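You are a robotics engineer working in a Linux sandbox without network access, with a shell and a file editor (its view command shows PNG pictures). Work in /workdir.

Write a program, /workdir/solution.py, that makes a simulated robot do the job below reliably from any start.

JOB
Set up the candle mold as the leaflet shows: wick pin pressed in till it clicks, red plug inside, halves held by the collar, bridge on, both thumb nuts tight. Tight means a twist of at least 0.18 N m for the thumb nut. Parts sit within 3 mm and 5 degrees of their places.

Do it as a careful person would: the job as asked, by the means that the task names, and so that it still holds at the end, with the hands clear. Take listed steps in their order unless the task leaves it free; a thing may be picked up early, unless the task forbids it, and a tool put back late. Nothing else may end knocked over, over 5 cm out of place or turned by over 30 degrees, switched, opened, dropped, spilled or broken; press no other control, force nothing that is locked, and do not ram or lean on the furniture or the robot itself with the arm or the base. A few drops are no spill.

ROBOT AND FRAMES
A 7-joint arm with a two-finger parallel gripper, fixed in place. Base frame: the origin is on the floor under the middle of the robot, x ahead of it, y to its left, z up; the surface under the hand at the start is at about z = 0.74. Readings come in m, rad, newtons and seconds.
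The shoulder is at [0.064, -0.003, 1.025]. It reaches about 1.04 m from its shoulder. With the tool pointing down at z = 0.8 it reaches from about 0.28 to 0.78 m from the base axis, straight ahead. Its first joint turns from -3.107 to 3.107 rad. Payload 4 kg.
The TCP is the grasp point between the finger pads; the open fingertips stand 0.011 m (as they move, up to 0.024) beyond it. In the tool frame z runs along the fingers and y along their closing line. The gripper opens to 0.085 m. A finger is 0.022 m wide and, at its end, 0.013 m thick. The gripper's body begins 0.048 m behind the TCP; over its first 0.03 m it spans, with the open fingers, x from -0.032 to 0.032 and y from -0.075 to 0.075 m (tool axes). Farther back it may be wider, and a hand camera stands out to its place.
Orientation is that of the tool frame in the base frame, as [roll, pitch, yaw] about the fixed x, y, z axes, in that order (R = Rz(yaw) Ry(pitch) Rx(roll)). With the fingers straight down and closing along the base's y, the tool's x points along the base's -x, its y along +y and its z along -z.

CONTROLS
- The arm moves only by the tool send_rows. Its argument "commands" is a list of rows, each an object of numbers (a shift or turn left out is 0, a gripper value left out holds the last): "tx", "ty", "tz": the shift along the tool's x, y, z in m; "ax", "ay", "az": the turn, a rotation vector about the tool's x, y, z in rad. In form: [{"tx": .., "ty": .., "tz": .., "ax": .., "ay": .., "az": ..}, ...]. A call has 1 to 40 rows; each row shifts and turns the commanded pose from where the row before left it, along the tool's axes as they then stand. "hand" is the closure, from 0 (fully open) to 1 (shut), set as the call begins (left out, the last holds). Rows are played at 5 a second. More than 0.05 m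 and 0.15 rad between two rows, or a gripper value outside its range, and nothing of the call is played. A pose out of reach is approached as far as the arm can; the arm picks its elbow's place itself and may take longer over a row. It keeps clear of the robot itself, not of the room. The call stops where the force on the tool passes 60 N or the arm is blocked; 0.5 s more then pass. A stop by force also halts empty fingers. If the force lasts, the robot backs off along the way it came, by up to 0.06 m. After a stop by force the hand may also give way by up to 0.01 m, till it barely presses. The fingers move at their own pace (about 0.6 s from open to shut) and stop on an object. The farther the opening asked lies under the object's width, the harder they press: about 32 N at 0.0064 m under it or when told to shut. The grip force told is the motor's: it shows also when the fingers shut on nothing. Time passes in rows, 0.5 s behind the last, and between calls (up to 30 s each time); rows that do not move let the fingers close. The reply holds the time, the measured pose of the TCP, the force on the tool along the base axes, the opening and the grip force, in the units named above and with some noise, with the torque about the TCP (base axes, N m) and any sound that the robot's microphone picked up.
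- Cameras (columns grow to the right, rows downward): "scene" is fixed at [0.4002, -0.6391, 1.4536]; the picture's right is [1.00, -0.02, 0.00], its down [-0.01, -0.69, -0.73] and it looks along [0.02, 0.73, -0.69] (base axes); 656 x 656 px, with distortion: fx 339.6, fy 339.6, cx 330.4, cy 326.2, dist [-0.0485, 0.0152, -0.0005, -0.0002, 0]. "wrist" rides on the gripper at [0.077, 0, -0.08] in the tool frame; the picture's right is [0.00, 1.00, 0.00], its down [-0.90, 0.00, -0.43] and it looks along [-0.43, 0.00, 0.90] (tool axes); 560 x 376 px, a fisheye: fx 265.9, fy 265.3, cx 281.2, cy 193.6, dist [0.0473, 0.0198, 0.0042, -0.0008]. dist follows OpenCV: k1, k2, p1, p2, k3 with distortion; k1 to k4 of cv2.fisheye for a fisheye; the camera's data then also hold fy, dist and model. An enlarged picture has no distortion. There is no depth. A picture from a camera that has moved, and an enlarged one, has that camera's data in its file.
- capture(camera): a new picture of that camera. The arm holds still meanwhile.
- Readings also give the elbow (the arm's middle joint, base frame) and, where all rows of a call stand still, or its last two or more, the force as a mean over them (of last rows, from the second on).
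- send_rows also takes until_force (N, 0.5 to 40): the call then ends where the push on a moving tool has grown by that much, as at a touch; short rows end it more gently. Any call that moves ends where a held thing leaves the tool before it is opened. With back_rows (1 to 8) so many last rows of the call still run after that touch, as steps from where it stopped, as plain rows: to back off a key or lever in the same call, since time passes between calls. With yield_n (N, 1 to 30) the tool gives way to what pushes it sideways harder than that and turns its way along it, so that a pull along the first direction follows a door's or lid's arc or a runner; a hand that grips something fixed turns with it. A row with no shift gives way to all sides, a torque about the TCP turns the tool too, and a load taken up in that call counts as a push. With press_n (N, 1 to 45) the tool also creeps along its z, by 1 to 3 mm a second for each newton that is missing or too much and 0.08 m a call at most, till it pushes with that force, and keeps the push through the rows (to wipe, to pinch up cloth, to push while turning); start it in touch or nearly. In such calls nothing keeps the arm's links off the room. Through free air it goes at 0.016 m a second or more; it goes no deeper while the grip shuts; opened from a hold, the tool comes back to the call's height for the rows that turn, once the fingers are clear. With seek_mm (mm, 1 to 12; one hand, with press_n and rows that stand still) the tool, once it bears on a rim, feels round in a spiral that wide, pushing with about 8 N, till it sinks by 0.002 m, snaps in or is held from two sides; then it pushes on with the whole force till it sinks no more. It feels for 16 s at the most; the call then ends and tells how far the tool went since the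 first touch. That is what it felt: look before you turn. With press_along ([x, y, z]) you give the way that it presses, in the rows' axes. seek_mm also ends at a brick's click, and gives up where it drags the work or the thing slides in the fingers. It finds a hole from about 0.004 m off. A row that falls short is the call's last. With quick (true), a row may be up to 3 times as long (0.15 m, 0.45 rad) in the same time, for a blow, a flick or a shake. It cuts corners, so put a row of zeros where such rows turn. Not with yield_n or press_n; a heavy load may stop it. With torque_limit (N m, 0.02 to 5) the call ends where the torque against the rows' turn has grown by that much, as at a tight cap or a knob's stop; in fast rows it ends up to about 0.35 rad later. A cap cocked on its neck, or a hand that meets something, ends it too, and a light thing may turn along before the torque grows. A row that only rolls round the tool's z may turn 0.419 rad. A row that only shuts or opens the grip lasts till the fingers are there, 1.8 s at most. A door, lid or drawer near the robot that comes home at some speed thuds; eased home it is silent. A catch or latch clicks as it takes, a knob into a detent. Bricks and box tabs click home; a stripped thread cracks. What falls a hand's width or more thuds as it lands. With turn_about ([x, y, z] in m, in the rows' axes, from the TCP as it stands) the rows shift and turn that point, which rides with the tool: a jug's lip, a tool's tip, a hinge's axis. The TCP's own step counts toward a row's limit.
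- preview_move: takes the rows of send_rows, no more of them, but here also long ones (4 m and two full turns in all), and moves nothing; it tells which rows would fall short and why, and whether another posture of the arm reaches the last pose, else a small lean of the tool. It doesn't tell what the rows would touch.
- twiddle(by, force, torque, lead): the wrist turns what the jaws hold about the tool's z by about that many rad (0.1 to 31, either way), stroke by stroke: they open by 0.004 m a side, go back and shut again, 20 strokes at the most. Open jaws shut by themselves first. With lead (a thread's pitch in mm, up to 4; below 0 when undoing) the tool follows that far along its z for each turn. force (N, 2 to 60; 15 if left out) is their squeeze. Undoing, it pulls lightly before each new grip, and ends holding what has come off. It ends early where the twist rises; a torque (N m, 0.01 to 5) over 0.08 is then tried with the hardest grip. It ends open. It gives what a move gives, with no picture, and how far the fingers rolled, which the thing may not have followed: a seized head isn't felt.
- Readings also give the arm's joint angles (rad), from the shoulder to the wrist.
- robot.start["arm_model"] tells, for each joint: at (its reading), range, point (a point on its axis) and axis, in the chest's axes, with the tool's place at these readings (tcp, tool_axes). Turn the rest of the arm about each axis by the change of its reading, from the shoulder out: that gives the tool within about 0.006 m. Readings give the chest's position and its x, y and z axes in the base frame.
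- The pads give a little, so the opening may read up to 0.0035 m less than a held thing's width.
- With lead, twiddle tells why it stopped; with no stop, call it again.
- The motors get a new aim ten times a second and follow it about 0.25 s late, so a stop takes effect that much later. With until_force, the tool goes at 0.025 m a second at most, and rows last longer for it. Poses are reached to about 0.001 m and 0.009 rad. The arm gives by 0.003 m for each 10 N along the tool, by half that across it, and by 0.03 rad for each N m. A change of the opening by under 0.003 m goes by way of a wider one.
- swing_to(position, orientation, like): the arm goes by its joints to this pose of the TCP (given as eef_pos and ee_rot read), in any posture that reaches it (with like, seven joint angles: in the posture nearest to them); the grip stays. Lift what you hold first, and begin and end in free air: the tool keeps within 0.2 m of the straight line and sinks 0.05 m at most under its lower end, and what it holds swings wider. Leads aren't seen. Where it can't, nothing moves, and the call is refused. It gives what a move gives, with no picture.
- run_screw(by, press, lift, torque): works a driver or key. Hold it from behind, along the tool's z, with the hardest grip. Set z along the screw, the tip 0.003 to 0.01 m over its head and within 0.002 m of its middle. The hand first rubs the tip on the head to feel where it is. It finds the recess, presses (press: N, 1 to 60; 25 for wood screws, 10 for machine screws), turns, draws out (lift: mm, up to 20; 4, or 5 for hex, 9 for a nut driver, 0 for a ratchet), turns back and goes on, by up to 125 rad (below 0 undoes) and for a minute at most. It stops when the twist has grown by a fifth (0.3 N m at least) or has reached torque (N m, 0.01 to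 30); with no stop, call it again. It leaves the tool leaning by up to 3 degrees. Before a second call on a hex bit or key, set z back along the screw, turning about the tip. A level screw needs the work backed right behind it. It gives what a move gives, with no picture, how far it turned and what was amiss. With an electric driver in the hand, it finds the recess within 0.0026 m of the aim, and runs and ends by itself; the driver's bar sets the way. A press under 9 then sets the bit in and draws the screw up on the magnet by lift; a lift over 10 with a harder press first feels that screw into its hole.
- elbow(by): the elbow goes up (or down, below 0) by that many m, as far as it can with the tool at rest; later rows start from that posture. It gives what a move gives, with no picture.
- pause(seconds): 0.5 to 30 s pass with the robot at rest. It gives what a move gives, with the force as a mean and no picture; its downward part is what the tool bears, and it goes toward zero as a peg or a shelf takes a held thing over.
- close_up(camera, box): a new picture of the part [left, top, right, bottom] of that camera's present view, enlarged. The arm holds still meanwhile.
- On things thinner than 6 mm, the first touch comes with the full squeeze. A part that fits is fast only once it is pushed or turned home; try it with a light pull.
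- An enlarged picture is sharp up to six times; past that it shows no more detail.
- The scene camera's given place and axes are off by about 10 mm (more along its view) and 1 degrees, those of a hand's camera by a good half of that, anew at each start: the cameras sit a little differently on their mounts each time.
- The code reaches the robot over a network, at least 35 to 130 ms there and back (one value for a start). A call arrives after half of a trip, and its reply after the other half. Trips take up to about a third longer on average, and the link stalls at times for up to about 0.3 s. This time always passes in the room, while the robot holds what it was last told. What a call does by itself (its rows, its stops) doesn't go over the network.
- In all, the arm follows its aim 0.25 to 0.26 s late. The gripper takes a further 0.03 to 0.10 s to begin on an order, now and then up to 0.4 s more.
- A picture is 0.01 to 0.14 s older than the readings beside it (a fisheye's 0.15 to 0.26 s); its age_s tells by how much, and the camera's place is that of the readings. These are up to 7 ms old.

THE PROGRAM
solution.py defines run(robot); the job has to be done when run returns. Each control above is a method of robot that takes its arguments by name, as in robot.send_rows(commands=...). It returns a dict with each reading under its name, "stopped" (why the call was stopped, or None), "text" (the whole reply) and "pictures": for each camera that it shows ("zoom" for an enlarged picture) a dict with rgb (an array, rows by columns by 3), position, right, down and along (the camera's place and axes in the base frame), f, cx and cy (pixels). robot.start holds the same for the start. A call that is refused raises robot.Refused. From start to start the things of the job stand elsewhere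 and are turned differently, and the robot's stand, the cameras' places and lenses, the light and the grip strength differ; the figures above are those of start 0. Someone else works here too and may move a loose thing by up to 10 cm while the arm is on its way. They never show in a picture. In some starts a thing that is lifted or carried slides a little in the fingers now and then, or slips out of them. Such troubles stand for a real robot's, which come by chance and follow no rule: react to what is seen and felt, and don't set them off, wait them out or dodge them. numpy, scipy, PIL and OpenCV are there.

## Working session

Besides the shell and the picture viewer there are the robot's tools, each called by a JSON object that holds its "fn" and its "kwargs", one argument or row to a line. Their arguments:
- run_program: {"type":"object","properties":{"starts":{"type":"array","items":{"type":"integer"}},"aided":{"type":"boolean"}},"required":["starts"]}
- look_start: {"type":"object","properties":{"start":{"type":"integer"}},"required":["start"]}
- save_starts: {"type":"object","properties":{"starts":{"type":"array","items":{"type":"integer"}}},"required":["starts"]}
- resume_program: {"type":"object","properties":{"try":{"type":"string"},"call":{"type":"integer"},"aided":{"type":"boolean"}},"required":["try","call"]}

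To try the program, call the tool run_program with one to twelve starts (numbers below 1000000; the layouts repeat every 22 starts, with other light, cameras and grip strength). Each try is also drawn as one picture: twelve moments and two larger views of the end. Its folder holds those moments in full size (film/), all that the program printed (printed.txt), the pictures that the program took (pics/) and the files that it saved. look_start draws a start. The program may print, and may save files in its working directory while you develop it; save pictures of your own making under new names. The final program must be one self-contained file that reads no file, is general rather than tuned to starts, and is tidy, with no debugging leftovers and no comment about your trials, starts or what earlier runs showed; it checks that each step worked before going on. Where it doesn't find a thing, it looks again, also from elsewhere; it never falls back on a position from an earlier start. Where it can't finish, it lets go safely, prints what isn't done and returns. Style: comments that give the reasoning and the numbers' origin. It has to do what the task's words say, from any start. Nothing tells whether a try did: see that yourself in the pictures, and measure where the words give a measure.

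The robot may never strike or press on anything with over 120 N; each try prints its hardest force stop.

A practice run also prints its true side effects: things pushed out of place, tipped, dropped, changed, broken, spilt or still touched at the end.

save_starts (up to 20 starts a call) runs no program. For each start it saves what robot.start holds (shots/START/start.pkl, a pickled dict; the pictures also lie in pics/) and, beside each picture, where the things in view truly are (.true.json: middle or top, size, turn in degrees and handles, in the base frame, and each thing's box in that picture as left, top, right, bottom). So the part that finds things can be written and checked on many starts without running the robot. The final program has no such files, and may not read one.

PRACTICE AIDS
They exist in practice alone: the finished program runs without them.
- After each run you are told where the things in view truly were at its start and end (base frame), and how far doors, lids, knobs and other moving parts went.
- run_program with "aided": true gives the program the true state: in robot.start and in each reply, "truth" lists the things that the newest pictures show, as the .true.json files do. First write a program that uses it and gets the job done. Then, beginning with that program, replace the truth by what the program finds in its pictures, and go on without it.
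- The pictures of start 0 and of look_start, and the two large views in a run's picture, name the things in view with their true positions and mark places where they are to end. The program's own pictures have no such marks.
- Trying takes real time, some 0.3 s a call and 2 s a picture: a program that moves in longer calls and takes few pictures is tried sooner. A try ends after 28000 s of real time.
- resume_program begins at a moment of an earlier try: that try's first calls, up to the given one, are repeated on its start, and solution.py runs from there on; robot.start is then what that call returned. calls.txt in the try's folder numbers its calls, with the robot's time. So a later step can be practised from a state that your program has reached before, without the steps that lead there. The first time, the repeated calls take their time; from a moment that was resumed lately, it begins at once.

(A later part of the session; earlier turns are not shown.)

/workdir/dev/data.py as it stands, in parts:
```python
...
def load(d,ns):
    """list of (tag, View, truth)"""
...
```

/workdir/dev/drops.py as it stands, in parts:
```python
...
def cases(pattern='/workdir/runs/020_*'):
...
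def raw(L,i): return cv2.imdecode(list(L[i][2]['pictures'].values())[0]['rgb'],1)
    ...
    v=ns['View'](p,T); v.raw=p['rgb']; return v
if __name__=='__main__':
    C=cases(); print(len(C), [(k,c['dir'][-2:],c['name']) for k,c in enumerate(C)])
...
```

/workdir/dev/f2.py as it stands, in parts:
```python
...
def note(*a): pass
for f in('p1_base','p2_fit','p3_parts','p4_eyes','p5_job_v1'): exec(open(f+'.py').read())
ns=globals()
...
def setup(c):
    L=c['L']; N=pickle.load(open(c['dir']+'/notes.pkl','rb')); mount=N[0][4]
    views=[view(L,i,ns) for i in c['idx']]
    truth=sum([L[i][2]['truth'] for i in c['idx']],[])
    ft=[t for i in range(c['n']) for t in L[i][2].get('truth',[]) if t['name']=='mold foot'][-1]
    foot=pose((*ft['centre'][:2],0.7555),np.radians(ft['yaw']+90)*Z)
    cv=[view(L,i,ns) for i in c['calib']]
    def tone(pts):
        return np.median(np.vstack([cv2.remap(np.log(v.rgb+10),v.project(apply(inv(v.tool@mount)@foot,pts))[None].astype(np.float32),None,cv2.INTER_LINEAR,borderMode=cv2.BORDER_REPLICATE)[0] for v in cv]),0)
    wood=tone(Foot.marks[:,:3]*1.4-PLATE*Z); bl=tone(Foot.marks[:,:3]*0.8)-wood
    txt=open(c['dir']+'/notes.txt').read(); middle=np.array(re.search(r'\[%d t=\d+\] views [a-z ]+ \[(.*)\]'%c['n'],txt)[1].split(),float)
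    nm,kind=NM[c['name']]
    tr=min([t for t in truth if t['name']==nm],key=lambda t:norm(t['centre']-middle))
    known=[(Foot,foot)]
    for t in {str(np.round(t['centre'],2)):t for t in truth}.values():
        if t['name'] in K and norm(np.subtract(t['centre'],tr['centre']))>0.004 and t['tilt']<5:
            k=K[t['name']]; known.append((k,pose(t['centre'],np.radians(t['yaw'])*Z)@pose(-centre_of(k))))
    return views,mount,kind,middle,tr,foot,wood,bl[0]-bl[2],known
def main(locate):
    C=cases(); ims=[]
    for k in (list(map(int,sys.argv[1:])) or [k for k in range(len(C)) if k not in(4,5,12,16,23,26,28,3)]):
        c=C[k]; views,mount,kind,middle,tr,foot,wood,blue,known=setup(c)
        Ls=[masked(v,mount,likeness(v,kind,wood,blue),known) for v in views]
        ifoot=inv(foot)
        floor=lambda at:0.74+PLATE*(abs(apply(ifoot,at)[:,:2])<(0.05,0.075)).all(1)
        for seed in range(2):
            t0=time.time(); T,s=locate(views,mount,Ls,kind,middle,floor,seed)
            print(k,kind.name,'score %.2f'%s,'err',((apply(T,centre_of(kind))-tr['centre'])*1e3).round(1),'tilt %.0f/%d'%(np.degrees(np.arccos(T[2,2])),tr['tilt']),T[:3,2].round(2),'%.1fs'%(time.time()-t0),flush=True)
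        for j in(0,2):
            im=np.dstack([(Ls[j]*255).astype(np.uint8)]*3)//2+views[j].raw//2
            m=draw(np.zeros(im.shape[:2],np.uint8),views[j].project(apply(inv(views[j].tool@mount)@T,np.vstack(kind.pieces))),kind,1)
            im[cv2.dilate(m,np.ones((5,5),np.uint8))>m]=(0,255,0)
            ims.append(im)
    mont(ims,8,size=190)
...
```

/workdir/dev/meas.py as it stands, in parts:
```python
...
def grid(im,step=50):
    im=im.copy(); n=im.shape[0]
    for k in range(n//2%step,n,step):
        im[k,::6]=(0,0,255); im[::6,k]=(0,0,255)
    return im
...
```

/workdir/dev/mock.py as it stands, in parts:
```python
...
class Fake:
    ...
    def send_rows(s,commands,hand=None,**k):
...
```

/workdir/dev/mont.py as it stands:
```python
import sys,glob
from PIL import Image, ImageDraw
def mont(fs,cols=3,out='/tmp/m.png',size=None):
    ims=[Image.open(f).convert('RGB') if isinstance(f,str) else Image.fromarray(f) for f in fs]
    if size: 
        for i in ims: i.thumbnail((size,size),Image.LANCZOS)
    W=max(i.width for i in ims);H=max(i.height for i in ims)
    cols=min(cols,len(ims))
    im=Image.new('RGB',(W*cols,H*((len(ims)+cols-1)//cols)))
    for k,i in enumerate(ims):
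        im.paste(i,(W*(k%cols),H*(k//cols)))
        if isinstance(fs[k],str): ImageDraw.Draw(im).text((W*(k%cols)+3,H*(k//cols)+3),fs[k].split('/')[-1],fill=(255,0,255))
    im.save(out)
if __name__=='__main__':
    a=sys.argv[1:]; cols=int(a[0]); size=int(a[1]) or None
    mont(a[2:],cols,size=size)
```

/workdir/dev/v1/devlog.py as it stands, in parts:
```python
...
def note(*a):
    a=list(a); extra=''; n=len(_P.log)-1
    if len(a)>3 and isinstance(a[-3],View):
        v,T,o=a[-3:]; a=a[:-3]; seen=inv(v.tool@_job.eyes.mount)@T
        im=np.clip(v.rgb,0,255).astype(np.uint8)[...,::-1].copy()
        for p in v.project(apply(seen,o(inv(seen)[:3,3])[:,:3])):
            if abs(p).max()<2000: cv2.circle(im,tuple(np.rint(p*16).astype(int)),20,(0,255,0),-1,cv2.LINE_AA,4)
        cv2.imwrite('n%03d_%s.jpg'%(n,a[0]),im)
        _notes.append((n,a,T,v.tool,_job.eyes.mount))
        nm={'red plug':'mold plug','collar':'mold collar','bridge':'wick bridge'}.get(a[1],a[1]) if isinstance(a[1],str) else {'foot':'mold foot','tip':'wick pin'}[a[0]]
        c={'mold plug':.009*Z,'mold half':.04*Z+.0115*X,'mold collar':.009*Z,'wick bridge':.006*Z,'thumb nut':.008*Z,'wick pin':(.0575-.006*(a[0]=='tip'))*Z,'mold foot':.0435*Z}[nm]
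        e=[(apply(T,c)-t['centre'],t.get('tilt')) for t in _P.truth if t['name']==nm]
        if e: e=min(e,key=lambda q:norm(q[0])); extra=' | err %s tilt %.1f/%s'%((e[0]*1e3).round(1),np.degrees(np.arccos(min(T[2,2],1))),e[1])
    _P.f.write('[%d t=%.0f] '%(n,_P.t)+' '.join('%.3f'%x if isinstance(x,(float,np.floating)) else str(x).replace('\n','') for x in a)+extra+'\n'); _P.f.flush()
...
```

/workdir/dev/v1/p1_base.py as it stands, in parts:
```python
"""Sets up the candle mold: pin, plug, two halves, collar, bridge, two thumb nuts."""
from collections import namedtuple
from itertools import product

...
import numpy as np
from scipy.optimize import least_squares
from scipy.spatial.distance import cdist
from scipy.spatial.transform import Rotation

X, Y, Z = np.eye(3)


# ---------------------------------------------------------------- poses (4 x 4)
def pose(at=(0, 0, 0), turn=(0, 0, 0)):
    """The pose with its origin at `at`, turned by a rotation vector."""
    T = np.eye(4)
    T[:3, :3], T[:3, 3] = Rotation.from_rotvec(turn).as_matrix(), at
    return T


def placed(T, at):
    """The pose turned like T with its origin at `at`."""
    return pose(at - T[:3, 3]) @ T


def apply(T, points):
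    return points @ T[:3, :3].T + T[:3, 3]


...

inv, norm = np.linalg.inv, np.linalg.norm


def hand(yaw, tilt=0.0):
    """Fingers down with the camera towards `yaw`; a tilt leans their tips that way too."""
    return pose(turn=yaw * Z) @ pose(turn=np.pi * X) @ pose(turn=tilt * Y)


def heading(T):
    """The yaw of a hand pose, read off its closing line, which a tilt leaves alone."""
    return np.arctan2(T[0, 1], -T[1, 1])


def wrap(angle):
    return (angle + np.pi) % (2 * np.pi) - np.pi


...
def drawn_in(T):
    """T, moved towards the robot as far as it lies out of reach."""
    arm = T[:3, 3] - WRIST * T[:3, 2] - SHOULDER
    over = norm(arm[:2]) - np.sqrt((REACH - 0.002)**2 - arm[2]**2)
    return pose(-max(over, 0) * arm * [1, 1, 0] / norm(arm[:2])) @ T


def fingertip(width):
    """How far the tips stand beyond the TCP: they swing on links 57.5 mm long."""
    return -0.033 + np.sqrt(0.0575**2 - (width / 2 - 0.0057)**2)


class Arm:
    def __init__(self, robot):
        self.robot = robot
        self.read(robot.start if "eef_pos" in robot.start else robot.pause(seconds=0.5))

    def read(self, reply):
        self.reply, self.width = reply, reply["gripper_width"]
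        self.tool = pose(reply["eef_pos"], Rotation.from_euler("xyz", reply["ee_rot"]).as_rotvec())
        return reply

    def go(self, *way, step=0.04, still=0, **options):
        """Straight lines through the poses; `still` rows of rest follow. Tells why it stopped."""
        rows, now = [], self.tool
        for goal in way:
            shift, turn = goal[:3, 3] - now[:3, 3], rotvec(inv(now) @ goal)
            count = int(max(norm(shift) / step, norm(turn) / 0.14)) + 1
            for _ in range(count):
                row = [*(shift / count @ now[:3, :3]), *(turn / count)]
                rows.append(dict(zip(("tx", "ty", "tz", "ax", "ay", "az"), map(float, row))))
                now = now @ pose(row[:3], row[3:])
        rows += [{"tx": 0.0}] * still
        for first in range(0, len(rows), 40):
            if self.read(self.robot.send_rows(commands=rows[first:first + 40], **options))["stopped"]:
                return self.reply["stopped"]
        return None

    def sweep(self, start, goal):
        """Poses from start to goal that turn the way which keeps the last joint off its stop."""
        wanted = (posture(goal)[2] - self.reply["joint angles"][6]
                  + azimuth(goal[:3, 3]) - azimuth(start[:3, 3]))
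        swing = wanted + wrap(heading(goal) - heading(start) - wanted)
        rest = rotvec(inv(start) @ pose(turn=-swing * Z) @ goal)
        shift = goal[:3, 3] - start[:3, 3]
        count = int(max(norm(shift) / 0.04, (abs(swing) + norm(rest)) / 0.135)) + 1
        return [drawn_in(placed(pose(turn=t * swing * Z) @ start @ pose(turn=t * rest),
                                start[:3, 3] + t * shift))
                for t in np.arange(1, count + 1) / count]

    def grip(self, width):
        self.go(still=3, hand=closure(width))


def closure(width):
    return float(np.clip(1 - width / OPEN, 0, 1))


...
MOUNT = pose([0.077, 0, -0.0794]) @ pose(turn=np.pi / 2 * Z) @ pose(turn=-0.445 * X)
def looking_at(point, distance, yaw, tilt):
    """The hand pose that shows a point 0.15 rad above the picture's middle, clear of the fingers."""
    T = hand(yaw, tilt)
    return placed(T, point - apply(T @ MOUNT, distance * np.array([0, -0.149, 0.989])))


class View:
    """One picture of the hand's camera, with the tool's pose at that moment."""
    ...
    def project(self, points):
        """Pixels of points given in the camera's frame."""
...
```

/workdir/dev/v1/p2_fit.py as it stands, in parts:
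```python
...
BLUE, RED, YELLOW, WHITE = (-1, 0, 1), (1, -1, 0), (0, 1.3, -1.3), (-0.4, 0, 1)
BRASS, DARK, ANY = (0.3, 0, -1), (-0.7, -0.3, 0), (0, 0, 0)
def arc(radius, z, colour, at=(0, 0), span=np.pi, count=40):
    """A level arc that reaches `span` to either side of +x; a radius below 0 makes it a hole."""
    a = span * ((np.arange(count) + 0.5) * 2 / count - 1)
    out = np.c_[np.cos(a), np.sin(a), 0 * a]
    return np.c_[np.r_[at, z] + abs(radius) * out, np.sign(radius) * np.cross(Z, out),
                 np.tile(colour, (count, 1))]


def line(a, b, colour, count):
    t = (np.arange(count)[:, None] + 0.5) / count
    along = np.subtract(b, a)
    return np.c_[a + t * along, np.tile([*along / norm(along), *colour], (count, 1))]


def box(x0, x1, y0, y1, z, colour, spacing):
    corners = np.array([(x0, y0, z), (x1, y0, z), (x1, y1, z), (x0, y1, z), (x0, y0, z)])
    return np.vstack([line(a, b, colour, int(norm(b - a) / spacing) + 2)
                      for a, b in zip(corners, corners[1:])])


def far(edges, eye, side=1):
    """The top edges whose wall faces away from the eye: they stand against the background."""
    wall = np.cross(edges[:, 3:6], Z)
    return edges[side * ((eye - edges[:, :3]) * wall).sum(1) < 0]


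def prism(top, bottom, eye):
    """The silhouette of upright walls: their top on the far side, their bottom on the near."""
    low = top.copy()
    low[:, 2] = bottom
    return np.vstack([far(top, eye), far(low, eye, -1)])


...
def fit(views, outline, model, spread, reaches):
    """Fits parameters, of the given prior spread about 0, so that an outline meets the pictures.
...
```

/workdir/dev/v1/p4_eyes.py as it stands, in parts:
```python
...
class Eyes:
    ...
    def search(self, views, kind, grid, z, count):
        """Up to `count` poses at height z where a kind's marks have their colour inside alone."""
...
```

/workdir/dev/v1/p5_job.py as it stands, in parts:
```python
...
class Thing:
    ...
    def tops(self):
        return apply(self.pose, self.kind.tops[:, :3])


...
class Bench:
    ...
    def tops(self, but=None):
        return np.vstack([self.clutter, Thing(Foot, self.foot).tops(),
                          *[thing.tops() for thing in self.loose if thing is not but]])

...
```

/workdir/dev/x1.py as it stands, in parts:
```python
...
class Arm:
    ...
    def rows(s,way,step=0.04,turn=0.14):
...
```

```bash
cd /workdir/dev && cat ../runs/01[789]*/notes.txt | grep -E '\] (hold|sight|confirm|foot|tip) ' | python3 -c "
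import sys,re,collections
D=collections.defaultdict(list)
for l in sys.stdin:
    m=re.search(r'\] ([a-z ]+) (\d\.\d+)',l); D[m[1]].append(float(m[2]))
for k,v in sorted(D.items()): print(k,len(v),sorted(v)[:6])
"
python3 - <<'E'
import re
s=open('/workdir/dev/p1_base.py').read()
s=s.replace('''from collections import namedtuple
''','''from collections import Counter, namedtuple
''')
s=s.replace("from scipy.optimize import least_squares\n","from scipy.optimize import least_squares, minimize\n")
s=s.replace('''X, Y, Z = np.eye(3)
''','''X, Y, Z = np.eye(3)
inv, norm = np.linalg.inv, np.linalg.norm
''')
s=s.replace('''inv, norm = np.linalg.inv, np.linalg.norm


def hand''','''def hand''')
s=s.replace('''def wrap(angle):''','''def levelled(T):
    return placed(hand(heading(T)), T[:3, 3])


def wrap(angle):''')
s=s.replace('''        self.robot = robot
        self.read(robot.start if "eef_pos" in robot.start else robot.pause(seconds=0.5))

    def read(self, reply):
        self.reply, self.width = reply, reply["gripper_width"]
        self.tool = pose(reply["eef_pos"], Rotation.from_euler("xyz", reply["ee_rot"]).as_rotvec())
        return reply
''','''        self.robot, self.clicked = robot, False
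        self.read(robot.start if "eef_pos" in robot.start else robot.pause(seconds=0.5))

    def read(self, reply):
        """Takes in a reply, and tells why the call was stopped."""
        self.reply, self.width = reply, reply["gripper_width"]
        self.tool = pose(reply["eef_pos"], Rotation.from_euler("xyz", reply["ee_rot"]).as_rotvec())
        sound = reply["text"].partition("heard:")[2].partition("\\n")[0]
        self.clicked |= "snap" in sound or "click" in sound
        return reply["stopped"] or ""
''')
s=s.replace('''            if self.read(self.robot.send_rows(commands=rows[first:first + 40], **options))["stopped"]:
                return self.reply["stopped"]
        return None

    def sweep(self, start, goal):
        """Poses from start to goal that turn the way which keeps the last joint off its stop."""
''','''            if stop := self.read(self.robot.send_rows(commands=rows[first:first + 40], **options)):
                return stop
        return ""

    def sweep(self, goal):
        """Poses from here to a goal that turn the way which keeps the last joint off its stop."""
        start = self.tool
''')
s=s.replace('''        return [drawn_in(placed(pose(turn=t * swing * Z) @ start @ pose(turn=t * rest),
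                                start[:3, 3] + t * shift))
                for t in np.arange(1, count + 1) / count]

    def grip(self, width):
        self.go(still=3, hand=closure(width))
''','''        return [placed(pose(turn=t * swing * Z) @ start @ pose(turn=t * rest),
                       start[:3, 3] + t * shift) for t in np.arange(1, count + 1) / count]

    def grip(self, width):
        self.go(still=3, hand=closure(width))
''')
s=s.replace('''    """The hand pose that shows a point 0.15 rad above the picture's middle, clear of the fingers."""''','''    """The hand pose that shows a point 0.15 rad above the picture's middle, off the fingers."""''')
open('/workdir/dev/p1_base.py','w').write(s)
E
grep -n "start\b" p1_base.py | head; python3 -c "
import pickle;L=pickle.load(open('/workdir/runs/019_start45/log.pkl','rb'));print(L[0][2].keys()); print(L[62][2]['text'])"
```

```text
confirm bridge 4 [0.542, 0.558, 0.567, 0.567]
confirm collar 4 [0.49, 0.51, 0.53, 0.53]
confirm mold half 9 [0.902, 0.918, 0.918, 0.959, 0.975, 0.975]
confirm red plug 5 [0.838, 0.853, 0.853, 0.853, 0.853]
confirm thumb nut 6 [0.533, 0.567, 0.6, 0.6, 0.6, 0.65]
foot 36 [0.364, 0.398, 0.516, 0.59, 0.638, 0.657]
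hold bridge 8 [0.492, 0.617, 0.642, 0.642, 0.65, 0.658]
hold collar 8 [0.65, 0.71, 0.74, 0.75, 0.75, 0.76]
hold mold half 36 [0.705, 0.713, 0.738, 0.746, 0.754, 0.754]
hold red plug 11 [0.662, 0.691, 0.721, 0.838, 0.853, 0.868]
hold thumb nut 31 [0.717, 0.783, 0.817, 0.85, 0.85, 0.85]
hold wick pin 13 [0.588, 0.6, 0.6, 0.613, 0.613, 0.625]
sight bridge 8 [0.617, 0.667, 0.75, 0.767, 0.775, 0.783]
sight collar 8 [0.81, 0.83, 0.83, 0.87, 0.9, 0.95]
sight mold half 24 [0.689, 0.803, 0.811, 0.811, 0.828, 0.828]
sight red plug 14 [0.0, 0.971, 0.985, 0.985, 0.985, 1.0]
sight thumb nut 18 [0.75, 0.767, 0.85, 0.867, 0.883, 0.95]
sight wick pin 14 [0.033, 0.092, 0.933, 0.942, 0.983, 0.992]
tip 19 [0.917, 0.925, 0.942, 0.95, 0.958, 0.958]
101:        self.read(robot.start if "eef_pos" in robot.start else robot.pause(seconds=0.5))
129:        start = self.tool
131:                  + azimuth(goal[:3, 3]) - azimuth(start[:3, 3]))
132:        swing = wanted + wrap(heading(goal) - heading(start) - wanted)
133:        rest = rotvec(inv(start) @ pose(turn=-swing * Z) @ goal)
134:        shift = goal[:3, 3] - start[:3, 3]
136:        return [placed(pose(turn=t * swing * Z) @ start @ pose(turn=t * rest),
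137:                       start[:3, 3] + t * shift) for t in np.arange(1, count + 1) / count]
dict_keys(['stopped', 'text', 't', 'eef_pos', 'ee_rot', 'ft_force', 'moment', 'gripper_width', 'grip_force', 'joint angles', 'elbow', 'chest position', 'chest axes', 'truth', 'pictures', 'arm_model'])
t: 108.2
eef_pos: [0.6364, 0.3089, 0.8508]
ee_rot: [3.14, 0.529, -1.923]
ft_force: [0.0, 1.4, 6.7]
moment: [0.06, 0.03, 0.02]
gripper_width: 0.0053
grip_force: 24.5
joint angles: [0.04, 0.867, -0.471, 1.435, -0.115, 0.565, -2.133]
elbow: [0.3803, 0.0066, 1.2981]
joints allow a turn about the tool's z of: [1.571, -6.109]
chest position: [-0.0001, -0.0003, 1.0249]
chest axes: [[1.0, 0.0, 0.0002], [0.0, 1.0, 0.0001], [-0.0002, -0.0001, 1.0]]
heard: snap
```

```bash
cd /workdir/dev && cat > p3_parts.py <<'E'


# ---------------------------------------------------------------- the parts
# Sizes are measured on enlarged pictures and by the fingers. A part's frame lies in the middle
# of its underside, the foot's on top of its plate with the posts along y.

PLATE, POST, SHOULDERS, STUDS = 0.0155, 0.052, 0.080, 0.1025
PIN_DEPTH = 0.011
ROUND = np.radians(np.arange(0, 360, 10))

# The middle of the pads, their closing line, the opening that they read, and a merit of its own.
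Grip = namedtuple("Grip", "at across width bonus", defaults=(0.0,))


def both_ways(at, across, width):
    return [Grip(at, side * np.array(across), width) for side in (1, -1)]


def turned(profile, angles=np.arange(16) * np.pi / 8, y=0):
    """The corners of a profile of (radius, z) in mm, turned about an upright axis."""
    return np.array([(r * np.cos(a), r * np.sin(a) + y, z) for r, z in profile for a in angles]) / 1e3


def block(*spans):
    return np.array(list(product(*spans))) / 1e3


def wall(inner, outer, height, span, count):
    angles = np.linspace(-span, span, 2 * count + 1)
    return [turned(product((inner, outer), (0, height)), angles[k:k + 3])
            for k in range(0, 2 * count, 2)]


class Part:
    """A kind of part. Each has a name, a height, the size of a picture that holds it, and:

    pieces: convex solids that make it up       marks: edges to search for when it stands upright
    outline(eye): edges to measure it by        held(eye): those that show in the hand
    grips: those in which it can be put on      catches: others, to shift it or to stand it up
    """
    turns = [0]         # the yaws to search in
    alike = ROUND       # the turns that leave it the same
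    flips = False       # whether it is the same upside down
    tilts = [0.0]       # of the hand that puts it on
    catches, skirt = [], np.zeros((0, 3))

    def __init_subclass__(cls):
        """Fills the pieces with a cloud of points 5 mm apart, to keep the hand away from."""
        cls.corners = np.vstack(cls.pieces)
        between = np.vstack([(t * piece + (1 - t) * piece[:, None]).reshape(-1, 3)
                             for piece in cls.pieces for t in np.linspace(0, 0.5, 12)])
        spaced = np.unique(between // 0.005, axis=0, return_index=True)[1]
        cls.cloud = np.vstack([cls.corners, between[spaced], cls.skirt])

    @classmethod
    def held(cls, eye):
        return cls.outline(eye)


class Foot(Part):
    name, height, size = "foot", STUDS, 0.22
    turns = np.radians(np.arange(-90, 90, 4))
    # The posts alone can hide a part; the plate and its ring are low.
    pieces = [turned([(r, 0), (r, z)], y=y) for y in (-52, 52) for r, z in ((6, 80), (2.5, 102.5))]
    marks = box(-0.05, 0.05, -0.075, 0.075, 0, BLUE, 0.004)
    skirt = np.vstack([marks[:, :3], turned([(23.8, 6.5), (29.4, 6.5)], ROUND)])
    studs = np.vstack([arc(radius, z, ANY, (0, y), count=14) for y in (-POST, POST)
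                       for radius, z in ((0.002, STUDS), (0.0056, SHOULDERS))])

    @staticmethod
    def plate(eye):
        return far(Foot.marks, eye)

    @staticmethod
    def outline(eye):
        return np.vstack([Foot.plate(eye), Foot.studs])


class Pin(Part):
    name, height, size, colour = "wick pin", 0.115, 0.15, YELLOW
    pieces = [turned([(1.8, 0), (2.5, 1), (2.5, 110), (0.8, 115)])]
    marks = np.vstack([arc(0.0025, z, BRASS, count=12) for z in np.linspace(0.03, 0.105, 5)])
    grips = [Grip((0, 0, 0.090), Y, 0.005)]
    catches = [Grip((0, 0, z), Y, 0.005) for z in (0.06, 0.03)]
    tilts = [-0.5, -0.65]       # so the hand reaches farther and sees the pin from the side

    @staticmethod
    def sides(eye, low, high):
        side = np.cross(Z, eye) / norm(eye[:2]) * 0.0025
        return np.vstack([line(side + low * Z, side + high * Z, BRASS, 30),
                          line(high * Z - side, low * Z - side, BRASS, 30)])

    @staticmethod
    def outline(eye):
        return Pin.sides(eye, 0.018, 0.107)

    @staticmethod
    def held(eye):
        return np.vstack([Pin.sides(eye, 0.002, 0.07), far(arc(0.0025, 0.0005, BRASS), eye, -1)])

    @staticmethod
    def upper_end(eye):
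        return Pin.sides(eye, 0.07, 0.107)


class Plug(Part):
    name, height, size, colour = "red plug", 0.018, 0.07, RED
    pieces = [turned([(18.5, 0), (18.5, 15.4), (16, 18)])]
    marks = arc(0.0184, 0.0154, RED, count=60)
    hole = arc(-0.0031, 0.0165, ANY, count=16)
    grips = [Grip((0, 0, 0.015), Y, 0.037)]
    catches = both_ways((0, 0, 0.009), Z, 0.018)

    @staticmethod
    def outline(eye):
        return np.vstack([prism(Plug.marks, 0.001, eye), far(Plug.hole, eye)])


class Half(Part):
    """Its x points from the middle of the round to the apex of the wall."""
    name, height, size, colour = "mold half", 0.080, 0.12, WHITE
    turns, alike = ROUND, [0]
    pieces = wall(19.5, 22.8, 80, np.pi / 2, 5) + [
        block((0.5, 3.5), (side * 22, side * 30.6), (0, 47.3)) for side in (-1, 1)]
    marks = np.vstack([arc(radius, 0.080, WHITE, span=1.53) for radius in (0.0228, -0.0192)])
    edges = np.vstack([marks, box(0.0005, 0.0035, 0.0235, 0.0306, 0.0473, WHITE, 0.002),
                       box(0.0005, 0.0035, -0.0306, -0.0235, 0.0473, WHITE, 0.002),
                       line((0.0004, 0.0226, 0.080), (0.0004, 0.0194, 0.080), WHITE, 5),
                       line((0.0004, -0.0194, 0.080), (0.0004, -0.0226, 0.080), WHITE, 5)])
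    # Above the flanges, and half a finger behind the split, so the fingers pass the other half.
    # The camera sees more of it from the hollow side.
    grips = [Grip((0.0115, 0, 0.064), Y, 0.0457, 0.003), Grip((0.0115, 0, 0.064), -Y, 0.0457)]
    # Askew, as it lies rocked over on its back; by the wall; by the flanges.
    catches = [grip for c, s in zip(np.cos([-0.6, -0.3, 0.3, 0.6]), np.sin([-0.6, -0.3, 0.3, 0.6]))
               for grip in both_ways((0.0115 * c, 0.0115 * s, 0.064), (-s, c, 0), 0.0457)
               + both_ways((0.019 * c, 0.019 * s, 0.068), (c, s, 0), 0.009)]
    catches += both_ways((0.002, 0, 0.03), Y, 0.061)

    @staticmethod
    def outline(eye):
        return Half.edges

    @staticmethod
    def held(eye):
        """Under the hand the rim mirrors the dark gripper, and may be darker than what's behind."""
        return np.c_[Half.edges[:, :6], Half.edges[:, 6:] * (Half.edges[:, 2:3] < 0.05)]


class Collar(Part):
    name, height, size, colour, flips = "collar", 0.018, 0.09, YELLOW, True
    pieces = wall(23.8, 29, 18, np.pi, 12)
    marks = np.vstack([arc(0.029, 0.0175, YELLOW, count=60), arc(-0.0235, 0.0165, YELLOW)])
    grips = [Grip((0, 0, 0.013), Y, 0.058)]
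    catches = both_ways((0.0255, 0, 0.013), X, 0.008) + both_ways((0.026, 0, 0.009), Z, 0.018)

    @staticmethod
    def outline(eye):
        return prism(Collar.marks, 0.001, eye)


class Bridge(Part):
    name, height, size, colour, flips = "bridge", 0.012, 0.18, DARK, True
    turns, alike = Foot.turns, [0, np.pi]
    pieces = [block((-66, 66), (-10, 10), (0, 12))]
    marks = box(-0.066, 0.066, -0.01, 0.01, 0.0115, DARK, 0.004)
    holes = np.vstack([arc(-0.0035, 0.012, ANY, (x, 0), count=12) for x in (-POST, 0, POST)])
    grips = [Grip((0, 0, 0.011), Y, 0.020)]
    catches = [grip for x in (-0.04, 0, 0.04) for across, width in ((Y, 0.020), (Z, 0.012))
               for grip in both_ways((x, 0, 0.006), across, width)]

    @staticmethod
    def outline(eye):
        return np.vstack([prism(Bridge.marks, 0.0005, eye), Bridge.holes])


class Nut(Part):
    name, height, size, colour = "thumb nut", 0.016, 0.06, YELLOW
    pieces = [turned([(7.2, 0), (7.2, 6)]), turned([(13, 6), (14, 7), (14, 15), (13, 16)])]
    # The top mirrors the lamps, at times to white; the dark hole tells it from the beads.
    marks = np.vstack([arc(0.0135, 0.013, YELLOW), arc(0.003, 0.014, DARK, count=12)])
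    grips = [Grip((0, 0, 0.0135), Y, 0.0278)]
    catches = both_ways((0, 0, 0.008), Z, 0.016)

    @staticmethod
    def outline(eye):
        return np.vstack([arc(0.01295, 0.016, ANY), arc(-0.00437, 0.016, ANY, count=20)])


class Thing:
    """A part of some kind at a pose."""

    def __init__(self, kind, at):
        self.kind, self.pose = kind, at

    def cloud(self):
        return apply(self.pose, self.kind.cloud)

    def middle(self):
        return self.cloud().mean(0)

    def upright(self):
        return self.pose[2, 2] > 0.995


# ---------------------------------------------------------------- the hand on a part

# Tilted back farther, the camera meets the table; forward, the gripper's body does. The range
# is just over a quarter turn, which stands a lying part up.
BACK, FORWARD = -0.6, 1.0


def opening(grip):
    """8.5 mm to spare at each finger, and room for the camera to see between them."""
    return max(grip.width + 0.017, 0.028)


def gripping(part, grip, tilt):
    """The tool's pose for a grip on the part at this pose; the pads' middle is 8 mm up the tips."""
    y = part[:3, :3] @ grip.across
    tool = hand(np.arctan2(y[0], -y[1])) @ pose(turn=-np.arcsin(y[2]) * X) @ pose(turn=tilt * Y)
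    return placed(tool, apply(part, np.array(grip.at))) @ pose((0.008 - fingertip(grip.width)) * Z)


def tilt_of(grasp, up):
    """The hand's tilt once the direction `up` of the part that it holds so points upward."""
    return np.arctan2(grasp[:3, 0] @ up, -grasp[:3, 2] @ up)


def rests(kind, grasp, up):
    """The ways to lay a part down from a grasp, as (quarter turns still due, what points up)."""
    across = grasp[:3, 1]
    side = np.cross(Z, across)
    ups = [up] if kind is Pin else [Z, -Z, up]
    if norm(side) > 0.5 and kind is not Bridge:
        ups[-1:] = side / norm(side), -side / norm(side)
    for up in ups:
        if abs(across @ up) < 0.4 and BACK - 0.01 < tilt_of(grasp, up) < FORWARD + 0.01:
            yield 1 - (abs(up[2]) if kind.flips else up[2]), up


def off_the_table(kind, grasp, width, ups):
    """The grasp, shifted till the fingertips stay 0.8 mm over the underside either way up."""
    tips = np.array([(x, 0, fingertip(width)) for x in (-0.011, 0.011)])
    for up in ups:
        short = (kind.corners @ up).min() + 0.0008 - (apply(grasp, tips) @ up).min()
        grasp = pose(max(short, 0) * up) @ grasp
    return grasp


def hand_blocks(width):
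    """The half of the hand at y > 0, as boxes from their lowest to their highest corner."""
    side, tip = width / 2, fingertip(width)
    return np.array([((-0.011, side, tip - 0.037), (0.011, side + 0.016, tip)),     # finger
                     ((-0.02, -0.02, -0.06), (0.02, side + 0.034, tip - 0.037)),     # its links
                     ((-0.038, -0.02, -0.2), (0.038, 0.075, -0.045)),                # body
                     ((-0.06, -0.02, -0.2), (0.095, 0.03, -0.065))])                 # plug, camera


def hand_corners(width):
    corners = np.vstack([list(product(*box.T)) for box in hand_blocks(width)])
    return np.vstack([corners, corners * (1, -1, 1)])


def clearance(tool, width, tops):
    """The room that the hand has, coming straight down to a pose between things with these tops."""
    columns = (tops - np.arange(0, 0.12, 0.01)[:, None, None] * Z).reshape(-1, 3)
    points = apply(inv(tool), columns[columns[:, 2] > tool[2, 3] - 0.04]).T
    points[1] = abs(points[1])
    return min(np.maximum(low - points, points - high).max(0).min(initial=1)
               for low, high in hand_blocks(width)[..., None])
E
cat > p4_eyes.py <<'E'


# ---------------------------------------------------------------- looking

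CELL = 0.0015       # of the maps: about a pixel of a wide picture from 0.33 m
FOUND = 0.45        # a part scores 0.55 to 0.9; beads, drawings and other parts mostly below 0.4
EVEN = 0.4          # a likeness that speaks neither for a part nor against it


def plane(middle, half):
    """A grid of points (x, y) that reaches `half` to either side of the middle."""
    return np.dstack(np.meshgrid(*[np.arange(m - h, m + h, CELL) for m, h in zip(middle, half)]))


def ramp(x, low, high):
    return np.clip((x - low) / (high - low), 0, 1)


def paint(canvas, pixels, kind, value):
    """Paints the silhouette of a part whose corners lie at these pixels."""
    pixels, first = np.rint(np.clip(pixels, -2000, 2000) * 16).astype(np.int32), 0
    for piece in kind.pieces:
        cv2.fillConvexPoly(canvas, cv2.convexHull(pixels[first:first + len(piece)]), value, shift=4)
        first += len(piece)
    return canvas


class Eyes:
    """The hand's camera, and what its pictures tell."""

    def __init__(self, arm):
        self.arm, self.mount = arm, MOUNT
        self.wood = self.blue = None        # the table's tone; how much bluer the foot's plate is
        self.lens = self.wide()

    def wide(self):
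        return View(self.arm.robot.capture(camera="wrist")["pictures"]["wrist"], self.arm.tool)

    def zoom(self, point, size):
        """An enlarged picture of about that size round a point; six times is the sharpest."""
        seen = apply(inv(self.arm.tool @ self.mount), point)
        frame = np.array(self.lens.rgb.shape[1::-1])
        half = np.clip(self.lens.focal[0] * size / norm(seen) / 2, frame[0] / 12, frame[1] / 2 - 1)
        middle = np.clip(self.lens.project(seen), half, frame - half)
        reply = self.arm.robot.close_up(
            camera="wrist", box=[int(edge) for edge in (*(middle - half), *(middle + half))])
        return View(reply["pictures"]["zoom"], self.arm.tool)

    def pixels(self, view, points):
        return view.project(apply(inv(view.tool @ self.mount), points)).astype(np.float32)

    # ---- by edges: where exactly a part is

    def measure(self, views, outline, guess, spread, reach, pivot=0.0):
        """The pose near a guess at which an outline fits, and the share of it that does.

        The spread is that of the shifts and turns along the guess's axes, about a point `pivot`
        up its z. Edges are first looked for within `reach`.
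        """
        def moved(x):
            return guess @ pose(pivot * Z + x[:3], x[3:]) @ pose(-pivot * Z)

        x, share = fit(views, outline, lambda x, view: inv(view.tool @ self.mount) @ moved(x),
                       spread, np.geomspace(reach, 0.0007, 4))
        return moved(x), share

    def calibrate(self, views, foot):
        """Finds the camera's place on the hand, and its colours, from views round the foot."""
        spread = [0.02, 0.02, 0.003, 0.1] + [0.008] * 3 + [0.012] * 3
        self.mount = MOUNT
        for outline, reaches in ((Foot.plate, (0.025, 0.012, 0.005, 0.002)),
                                 (Foot.outline, (0.002, 0.0012, 0.0008, 0.0006))):
            x, share = fit(views, outline, lambda x, view: inv(
                view.tool @ self.mount @ pose(x[4:7], x[7:])) @ foot @ pose(x[:3], x[3] * Z),
                spread, reaches)
            foot, self.mount = foot @ pose(x[:3], x[3] * Z), self.mount @ pose(x[4:7], x[7:])

        def tone(points):
            return np.log(10 + np.median(np.vstack([
                cv2.remap(view.rgb, self.pixels(view, apply(foot, points))[None], None,
                          cv2.INTER_LINEAR, borderMode=cv2.BORDER_REPLICATE)[0] for view in views]), 0))

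        self.wood = tone(1.4 * Foot.marks[:, :3] - PLATE * Z)
        self.blue = (tone(0.8 * Foot.marks[:, :3]) - self.wood) @ np.float32(BLUE)
        return foot, share

    # ---- by wide pictures: what stands where

    def chart(self, views, images, grid, z):
        """From 0 to 1, how well the images of wide pictures agree on each point of a plane at z.

        What lies above or below the plane falls elsewhere in each picture and fades.
        """
        total, count = np.zeros((2, *grid.shape[:2]), np.float32)
        points = np.dstack([grid, np.full(grid.shape[:2], z)])
        for view, image in zip(views, images):
            pixel = self.pixels(view, points)
            u, v = pixel[..., 0], pixel[..., 1]
            # The open fingers fill the picture from row 235 down, but for the gap between them.
            clear = (abs(u - 280) < 276) & (v > 3) & (v < np.where(abs(u - 280) < 60, 315, 235))
            total += clear * cv2.remap(image, pixel, None, cv2.INTER_LINEAR)
            count += clear
        return (total / (count + 0.1))**2

    def coloured(self, views, grid, z, colour):
        """The chart of a colour, as a ratio to the table's: that takes out the light and cast."""
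        images = []
        for view in views:
            tone = np.log(view.rgb + 10)
            tone -= np.median(tone[:240, 140:420], axis=(0, 1))
            tone = tone @ np.float32(colour) if any(colour) else 1.5 * norm(np.diff(tone), axis=2)
            images.append(ramp(tone, 0, 0.4))
        return self.chart(views, images, grid, z)

    def search(self, views, kind, grid, z, count):
        """Up to `count` poses at height z where a kind's marks have their colour inside alone."""
        marks = kind.marks
        layers, layer_of = np.unique(marks[:, [2, 6, 7, 8]], axis=0, return_inverse=True)
        pad = int(norm(marks[:, :2], axis=1).max() / CELL) + 6
        maps = [np.pad(self.coloured(views, grid, z + up, colour), pad) for up, *colour in layers]
        at, inward = marks[:, 0] + 1j * marks[:, 1], 1j * (marks[:, 3] + 1j * marks[:, 4])
        # Each of the four sides has to show in each colour, so their scores are multiplied.
        quarter = np.rint(np.angle(inward) * 2 / np.pi) % 4
        group_of = np.unique(np.c_[quarter, marks[:, 6:]], axis=0, return_inverse=True)[1]
        rows, columns = grid.shape[:2]
        scores = []
        for yaw in kind.turns:
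            sums = np.zeros((group_of.max() + 1, rows, columns), np.float32)
            for depth, tally in ((0.0018, np.add), (-0.005, np.subtract)):
                probes = (at + depth * inward) * np.exp(1j * yaw) / CELL
                for probe, group, layer in zip(probes, group_of.ravel(), layer_of.ravel()):
                    r, c = round(probe.imag) + pad, round(probe.real) + pad
                    tally(sums[group], maps[layer][r:r + rows, c:c + columns], out=sums[group])
            sums /= np.bincount(group_of.ravel())[:, None, None]
            scores.append(np.exp(np.log(np.maximum(sums, 0.02)).mean(0)))
        best, turn, found = np.max(scores, 0), np.argmax(scores, 0), []
        while len(found) < count and best.max() > FOUND:
            cell = np.unravel_index(best.argmax(), best.shape)
            note("search", kind.name, best.max(), grid[cell])  # dev
            found.append(pose((*grid[cell], z), kind.turns[turn[cell]] * Z))
            best[norm(grid - grid[cell], axis=2) < 0.025] = 0
        return found

    def clutter(self, views, grid, table):
        """The tops of whatever isn't coloured like the table and is wider than a spot of paint."""
        solid = (self.coloured(views, grid, table + 0.015, ANY) > 0.25).astype(np.uint8)
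        solid = cv2.morphologyEx(solid, cv2.MORPH_OPEN, np.ones((9, 9), np.uint8))
        cells = grid[::4, ::4][solid[::4, ::4] > 0]
        return np.c_[cells, np.full(len(cells), table + 0.03)]

    # ---- by colour and silhouette: a part that has fallen and lies any way up

    def likeness(self, view, kind, known, hidden):
        """From 0 to 1, how much each pixel looks like the part; `hidden` on the known things."""
        r, g, b = np.moveaxis(np.log(view.rgb + 10) - self.wood, 2, 0)
        if kind.colour == RED:
            image = ramp(r - g, 0.1, 0.6)
        elif kind.colour == YELLOW:     # where it mirrors a lamp, it washes out to nearly white
            image = np.maximum(ramp(2 * g - r - b, 0.05, 0.45),
                               0.6 * ramp(view.rgb[..., 1], 225, 245) * (2 * g > r + b))
        else:                           # grey lies between the table's brown and the plate's blue
            grey = (b - r) / self.blue
            image = np.minimum(ramp(grey, 0.05, 0.3), ramp(grey, 0.95, 0.7)) * (
                ramp(g, -0.9, -0.5) if kind.colour == WHITE else ramp(g, -0.2, -0.5))
        image = image.astype(np.float32)
        for thing in known:
            corners = apply(thing.pose, thing.kind.corners)
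            paint(image, self.pixels(view, corners), thing.kind, hidden)
        return image

    def glow(self, views, kind, known, grid, z):
        """The chart of a part's colour off the known things, blurred to the size of a nut."""
        images = [cv2.erode(self.likeness(view, kind, known, -1), None) for view in views]
        images = [self.likeness(view, kind, [], 0) * (image >= 0) for view, image in zip(views, images)]
        return cv2.GaussianBlur(self.chart(views, images, grid, z), (0, 0), 0.01 / CELL)

    def locate(self, views, kind, near, known, floor):
        """The pose near a point at which the part's silhouette best covers its colour in all views.

        Also tells by how much the inside of the silhouette is more like the part than its fringe.
        """
        centre = (kind.corners.min(0) + kind.corners.max(0)) / 2
        corners = kind.corners - centre
        # Turns are counted by how far they move the corners, so one step suits all six numbers.
        lever = np.maximum(np.sqrt((corners**2).mean(0).sum() - (corners**2).mean(0)), 0.005)
        images = [self.likeness(view, kind, known, EVEN - 0.05) for view in views]
        cameras = [inv(view.tool @ self.mount) for view in views]
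        sizes = [apply(camera, near)[2] / view.focal[0] for view, camera in zip(views, cameras)]
        area = ConvexHull(corners).area / 4         # the mean silhouette of a convex body

        def moved(x, T):
            return T @ pose(x[:3], x[3:] / lever)

        def silhouettes(points, shapes, shrink):
            return [paint(np.zeros(shape, np.float32),
                          (view.project(apply(camera, points)) + 0.5) / shrink - 0.5, kind, 1)
                    for view, camera, shape in zip(views, cameras, shapes)]

        def loss(x, T, maps, shrink):
            # It can't sink into the table or the plate, and it more likely rests on them than not.
            points = apply(moved(x, T), corners)
            gap = (points[:, 2] - floor(points)).min()
            cover = sum(map(np.vdot, silhouettes(points, [m.shape for m in maps], shrink), maps))
            return 30 * max(-gap - 0.0005, 0) + 0.05 * ramp(gap, 0.0005, 0.005) - cover

        # From a cube's 24 orientations in coarse pictures, to the best few in ever finer ones.
        poses = [pose(near, turn) for turn in Rotation.create_group("O").as_rotvec()]
        for shrink, step, trials, keep, twins in (
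                (7, 0.012, 120, 10, []), (5, 0.005, 150, 4, [*np.pi * np.eye(3), 0.7 * X, -0.7 * X]),
                (3, 0.003, 200, 2, []), (2, 0.001, 200, 1, [np.pi * X]), (1, 0.0006, 200, 1, [])):
            maps = [cv2.GaussianBlur(
                cv2.resize(image - EVEN, None, None, 1 / shrink, 1 / shrink, cv2.INTER_AREA),
                (0, 0), max(0.3, step / 4 / size / shrink))
                * np.float32((size * shrink)**2 / area / len(views) / (1 - EVEN))
                for image, size in zip(images, sizes)]
            options = dict(maxfev=trials, xatol=step / 20, fatol=1e-3,
                           initial_simplex=step * np.eye(7, 6, -1))
            fits = [(minimize(loss, np.zeros(6), (T, maps, shrink), "Nelder-Mead", options=options), T)
                    for T in poses]
            fits.sort(key=lambda each: each[0].fun)
            poses = [moved(result.x, T) for result, T in fits[:keep]]
            poses += [poses[0] @ pose(turn=turn) for turn in twins]
        self.margin = [round(-f[0].fun, 3) for f in fits]  # dev
        points, contrast = apply(poses[0], corners), []
        for inside, image, size in zip(silhouettes(points, [m.shape for m in maps], 1), images, sizes):
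            fringe = cv2.dilate(inside, None, iterations=int(0.005 / size)) - inside
            contrast.append(np.vdot(inside / (inside.sum() + 1) - fringe / (fringe.sum() + 1), image))
        return poses[0] @ pose(-centre), np.mean(contrast)
E
sed -i 's/^from scipy.spatial.distance import cdist/from scipy.spatial import ConvexHull, cKDTree/' p1_base.py
cat > f3.py <<'E'
from drops import *
import sys,time
def note(*a): pass
for f in('p1_base','p2_fit','p3_parts','p4_eyes'): exec(open(f+'.py').read())
ns=globals()
NM={'red plug':('mold plug',Plug),'collar':('mold collar',Collar),'bridge':('wick bridge',Bridge),'thumb nut':('thumb nut',Nut),'wick pin':('wick pin',Pin),'mold half':('mold half',Half)}
K={a:b for a,b in NM.values()}
def centre_of(kind): return kind.height/2*Z+0.0115*X*(kind is Half)
def setup(c):
    L=c['L']; N=pickle.load(open(c['dir']+'/notes.pkl','rb'))
    views=[view(L,i,ns) for i in c['idx']]
    truth=sum([L[i][2]['truth'] for i in c['idx']],[])
    ft=[t for i in range(c['n']) for t in L[i][2].get('truth',[]) if t['name']=='mold foot'][-1]
    foot=pose((*ft['centre'][:2],0.7555),np.radians(ft['yaw']+90)*Z)
    e=Eyes.__new__(Eyes); e.calibrate([view(L,i,ns) for i in c['calib']],foot)
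    txt=open(c['dir']+'/notes.txt').read(); middle=np.array(re.search(r'\[%d t=\d+\] views [a-z ]+ \[(.*)\]'%c['n'],txt)[1].split(),float)
    nm,kind=NM[c['name']]
    tr=min([t for t in truth if t['name']==nm],key=lambda t:norm(t['centre']-middle))
    known=[Thing(Foot,foot)]
    for t in {str(np.round(t['centre'],2)):t for t in truth}.values():
        if t['name'] in K and norm(np.subtract(t['centre'],tr['centre']))>0.004 and t['tilt']<5:
            k=K[t['name']]; known.append(Thing(k,pose(t['centre'],np.radians(t['yaw'])*Z)@pose(-centre_of(k))))
    return e,views,kind,middle,tr,foot,known
if __name__=='__main__':
    C=cases(); ims=[]; rng=np.random.default_rng(1); out={}
    for k in (list(map(int,sys.argv[1:])) or [k for k in range(len(C)) if k not in(4,5,12,16,23,26,28,3)]):
        c=C[k]; e,views,kind,middle,tr,foot,known=setup(c); ifoot=inv(foot)
        floor=lambda at:0.74+PLATE*(abs(apply(ifoot,at)[:,:2])<(0.05,0.075)).all(1)
        t0=time.time(); T,s=e.locate(views,kind,middle+rng.normal(0,0.005,3),known,floor); out[k]=(kind.name,T,foot)
        print(k,kind.name,'q %.2f'%s,e.margin,'err',((apply(T,centre_of(kind))-tr['centre'])*1e3).round(1),'tilt %.0f/%d'%(np.degrees(np.arccos(T[2,2])),tr['tilt']),T[:3,2].round(2),'up',T[2,:3].round(2),'%.1fs'%(time.time()-t0),flush=True)
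        for j in(0,2):
            im=views[j].raw.copy()
            m=paint(np.zeros(im.shape[:2],np.uint8),e.pixels(views[j],apply(T,kind.corners)),kind,1)
            im[cv2.dilate(m,np.ones((5,5),np.uint8))>m]=(0,255,0)
            ims.append(im)
    mont(ims,8,size=190)
E
time python3 f3.py
```

```text
0 bridge q 0.67 [np.float64(0.733), np.float64(0.732)] err [-0.3  0.5 -0.5] tilt 9/10 [-0.01 -0.16  0.99] up [-0.16  0.02  0.99] 2.0s
1 thumb nut q 0.89 [np.float64(0.688), np.float64(0.574)] err [-0.1  0.5  0.6] tilt 91/90 [ 0.99 -0.17 -0.02] up [ 0.92  0.38 -0.02] 2.9s
2 mold half q 0.83 [np.float64(1.293), np.float64(1.104)] err [-0.6  0.5  2. ] tilt 92/90 [-0.8   0.6  -0.03] up [-1.    0.09 -0.03] 3.6s
6 mold half q 0.84 [np.float64(1.209), np.float64(0.987)] err [0.6 1.1 1.7] tilt 90/90 [-0.6  0.8 -0. ] up [ 1.   -0.03 -0.  ] 3.6s
7 bridge q 0.74 [np.float64(0.653), np.float64(0.652)] err [-0.3  0.6  0.5] tilt 90/90 [0.34 0.94 0.01] up [0.01 1.   0.01] 2.6s
8 thumb nut q 0.84 [np.float64(0.935), np.float64(0.836)] err [ 0.4 -0.4  1. ] tilt 177/180 [ 0.04 -0.03 -1.  ] up [-0.01 -0.05 -1.  ] 3.1s
9 thumb nut q 0.91 [np.float64(0.809), np.float64(0.713)] err [-0.4  0.6  0.2] tilt 91/90 [ 0.13 -0.99 -0.02] up [ 0.6  -0.8  -0.02] 2.2s
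10 wick pin q 0.70 [np.float64(0.665), np.float64(0.662)] err [ 0.7 -0.4 -1.1] tilt 81/99 [ 0.21 -0.96  0.16] up [0.31 0.94 0.16] 2.7s
11 mold half q 0.71 [np.float64(0.599), np.float64(0.495)] err [-0.8 -0.2 -0.4] tilt 44/44 [ 0.15 -0.68  0.72] up [0.68 0.11 0.72] 3.4s
13 collar q 0.89 [np.float64(0.645), np.float64(0.644)] err [-0.1  0.3 -0. ] tilt 1/180 [-0.01 -0.01  1.  ] up [0.01 0.01 1.  ] 4.5s
14 bridge q 0.68 [np.float64(0.852), np.float64(0.852)] err [ 0.1  0.5 -0.4] tilt 170/10 [-0.03  0.18 -0.98] up [ 0.17 -0.05 -0.98] 2.2s
15 thumb nut q 0.92 [np.float64(0.932), np.float64(0.896)] err [ 0.4 -0.4 -0.3] tilt 43/45 [-0.48  0.49  0.73] up [-0.68  0.12  0.73] 2.8s
17 collar q 0.60 [np.float64(0.467), np.float64(0.467)] err [-0.2 -0.2 -0.6] tilt 41/42 [ 0.21 -0.62  0.76] up [-0.49  0.43  0.76] 4.0s
18 thumb nut q 0.84 [np.float64(1.014), np.float64(0.901)] err [-0.2  0.5  0.9] tilt 178/180 [ 0.03 -0.03 -1.  ] up [-0.04  0.02 -1.  ] 2.3s
19 thumb nut q 0.88 [np.float64(1.027), np.float64(0.985)] err [-0.5  0.4  0.2] tilt 43/45 [ 0.6  -0.31  0.73] up [ 0.5  -0.45  0.73] 2.8s
20 wick pin q 0.82 [np.float64(0.924), np.float64(0.921)] err [ 0.  0. -0.] tilt 90/90 [0.65 0.76 0.  ] up [-0.3   0.95  0.  ] 2.6s
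21 red plug q 0.90 [np.float64(1.152), np.float64(1.141)] err [ 0.7  0.1 -2.3] tilt 161/0 [ 0.3  -0.14 -0.95] up [-0.02  0.33 -0.95] 1.5s
22 mold half q 0.87 [np.float64(1.273), np.float64(1.071)] err [-0.  -0.7  1.5] tilt 89/90 [-0.99  0.12  0.02] up [-0.93 -0.37  0.02] 2.7s
24 thumb nut q 0.90 [np.float64(0.856), np.float64(0.749)] err [-0.  -0.3  0.5] tilt 90/90 [-0.42  0.91 -0.01] up [-0.34 -0.94 -0.01] 1.8s
25 thumb nut q 0.84 [np.float64(0.867), np.float64(0.774)] err [-0.   0.2  0.3] tilt 178/180 [ 0.03  0.02 -1.  ] up [ 0.03  0.01 -1.  ] 2.2s
27 bridge q 0.68 [np.float64(1.14), np.float64(1.138)] err [-0.2  1.  -0.7] tilt 158/40 [ 0.33 -0.19 -0.92] up [-0.02  0.38 -0.92] 1.8s
real	1m21.842s
user	1m10.760s
sys	0m7.728s
```

```bash
cd /workdir/dev && cat > /tmp/v.py <<'E'
import sys; sys.path.insert(0,'/workdir/dev')
from f3 import *
C=cases(); ims=[]
for k in (20,10):
    e,views,kind,middle,tr,foot,known=setup(C[k]); ifoot=inv(foot)
    floor=lambda at:0.74+PLATE*(abs(apply(ifoot,at)[:,:2])<(0.05,0.075)).all(1)
    T,s=e.locate(views,kind,middle,known,floor); print(T[:3,2],e.margin,views[0].raw.shape)
    for z in (0.003,0.112):
        for v in views:
            p=e.pixels(v,apply(T,z*Z)); 
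            im=cv2.getRectSubPix(v.raw,(48,48),(float(p[0]),float(p[1]))); ims.append(cv2.resize(im,None,fx=4,fy=4,interpolation=cv2.INTER_CUBIC))
e,views,kind,middle,tr,foot,known=setup(C[21])
ims+=[cv2.resize(v.raw[v.raw.shape[0]//5:-v.raw.shape[0]//5,v.raw.shape[0]//5:-v.raw.shape[0]//5],(192,192),interpolation=cv2.INTER_AREA) for v in views]
mont(ims,5)
E
python3 /tmp/v.py
```

```text
[0.651 0.759 0.   ] [np.float64(0.914), np.float64(0.911)] (560, 560, 3)
[-0.219  0.967 -0.134] [np.float64(0.695), np.float64(0.689)] (560, 560, 3)
```

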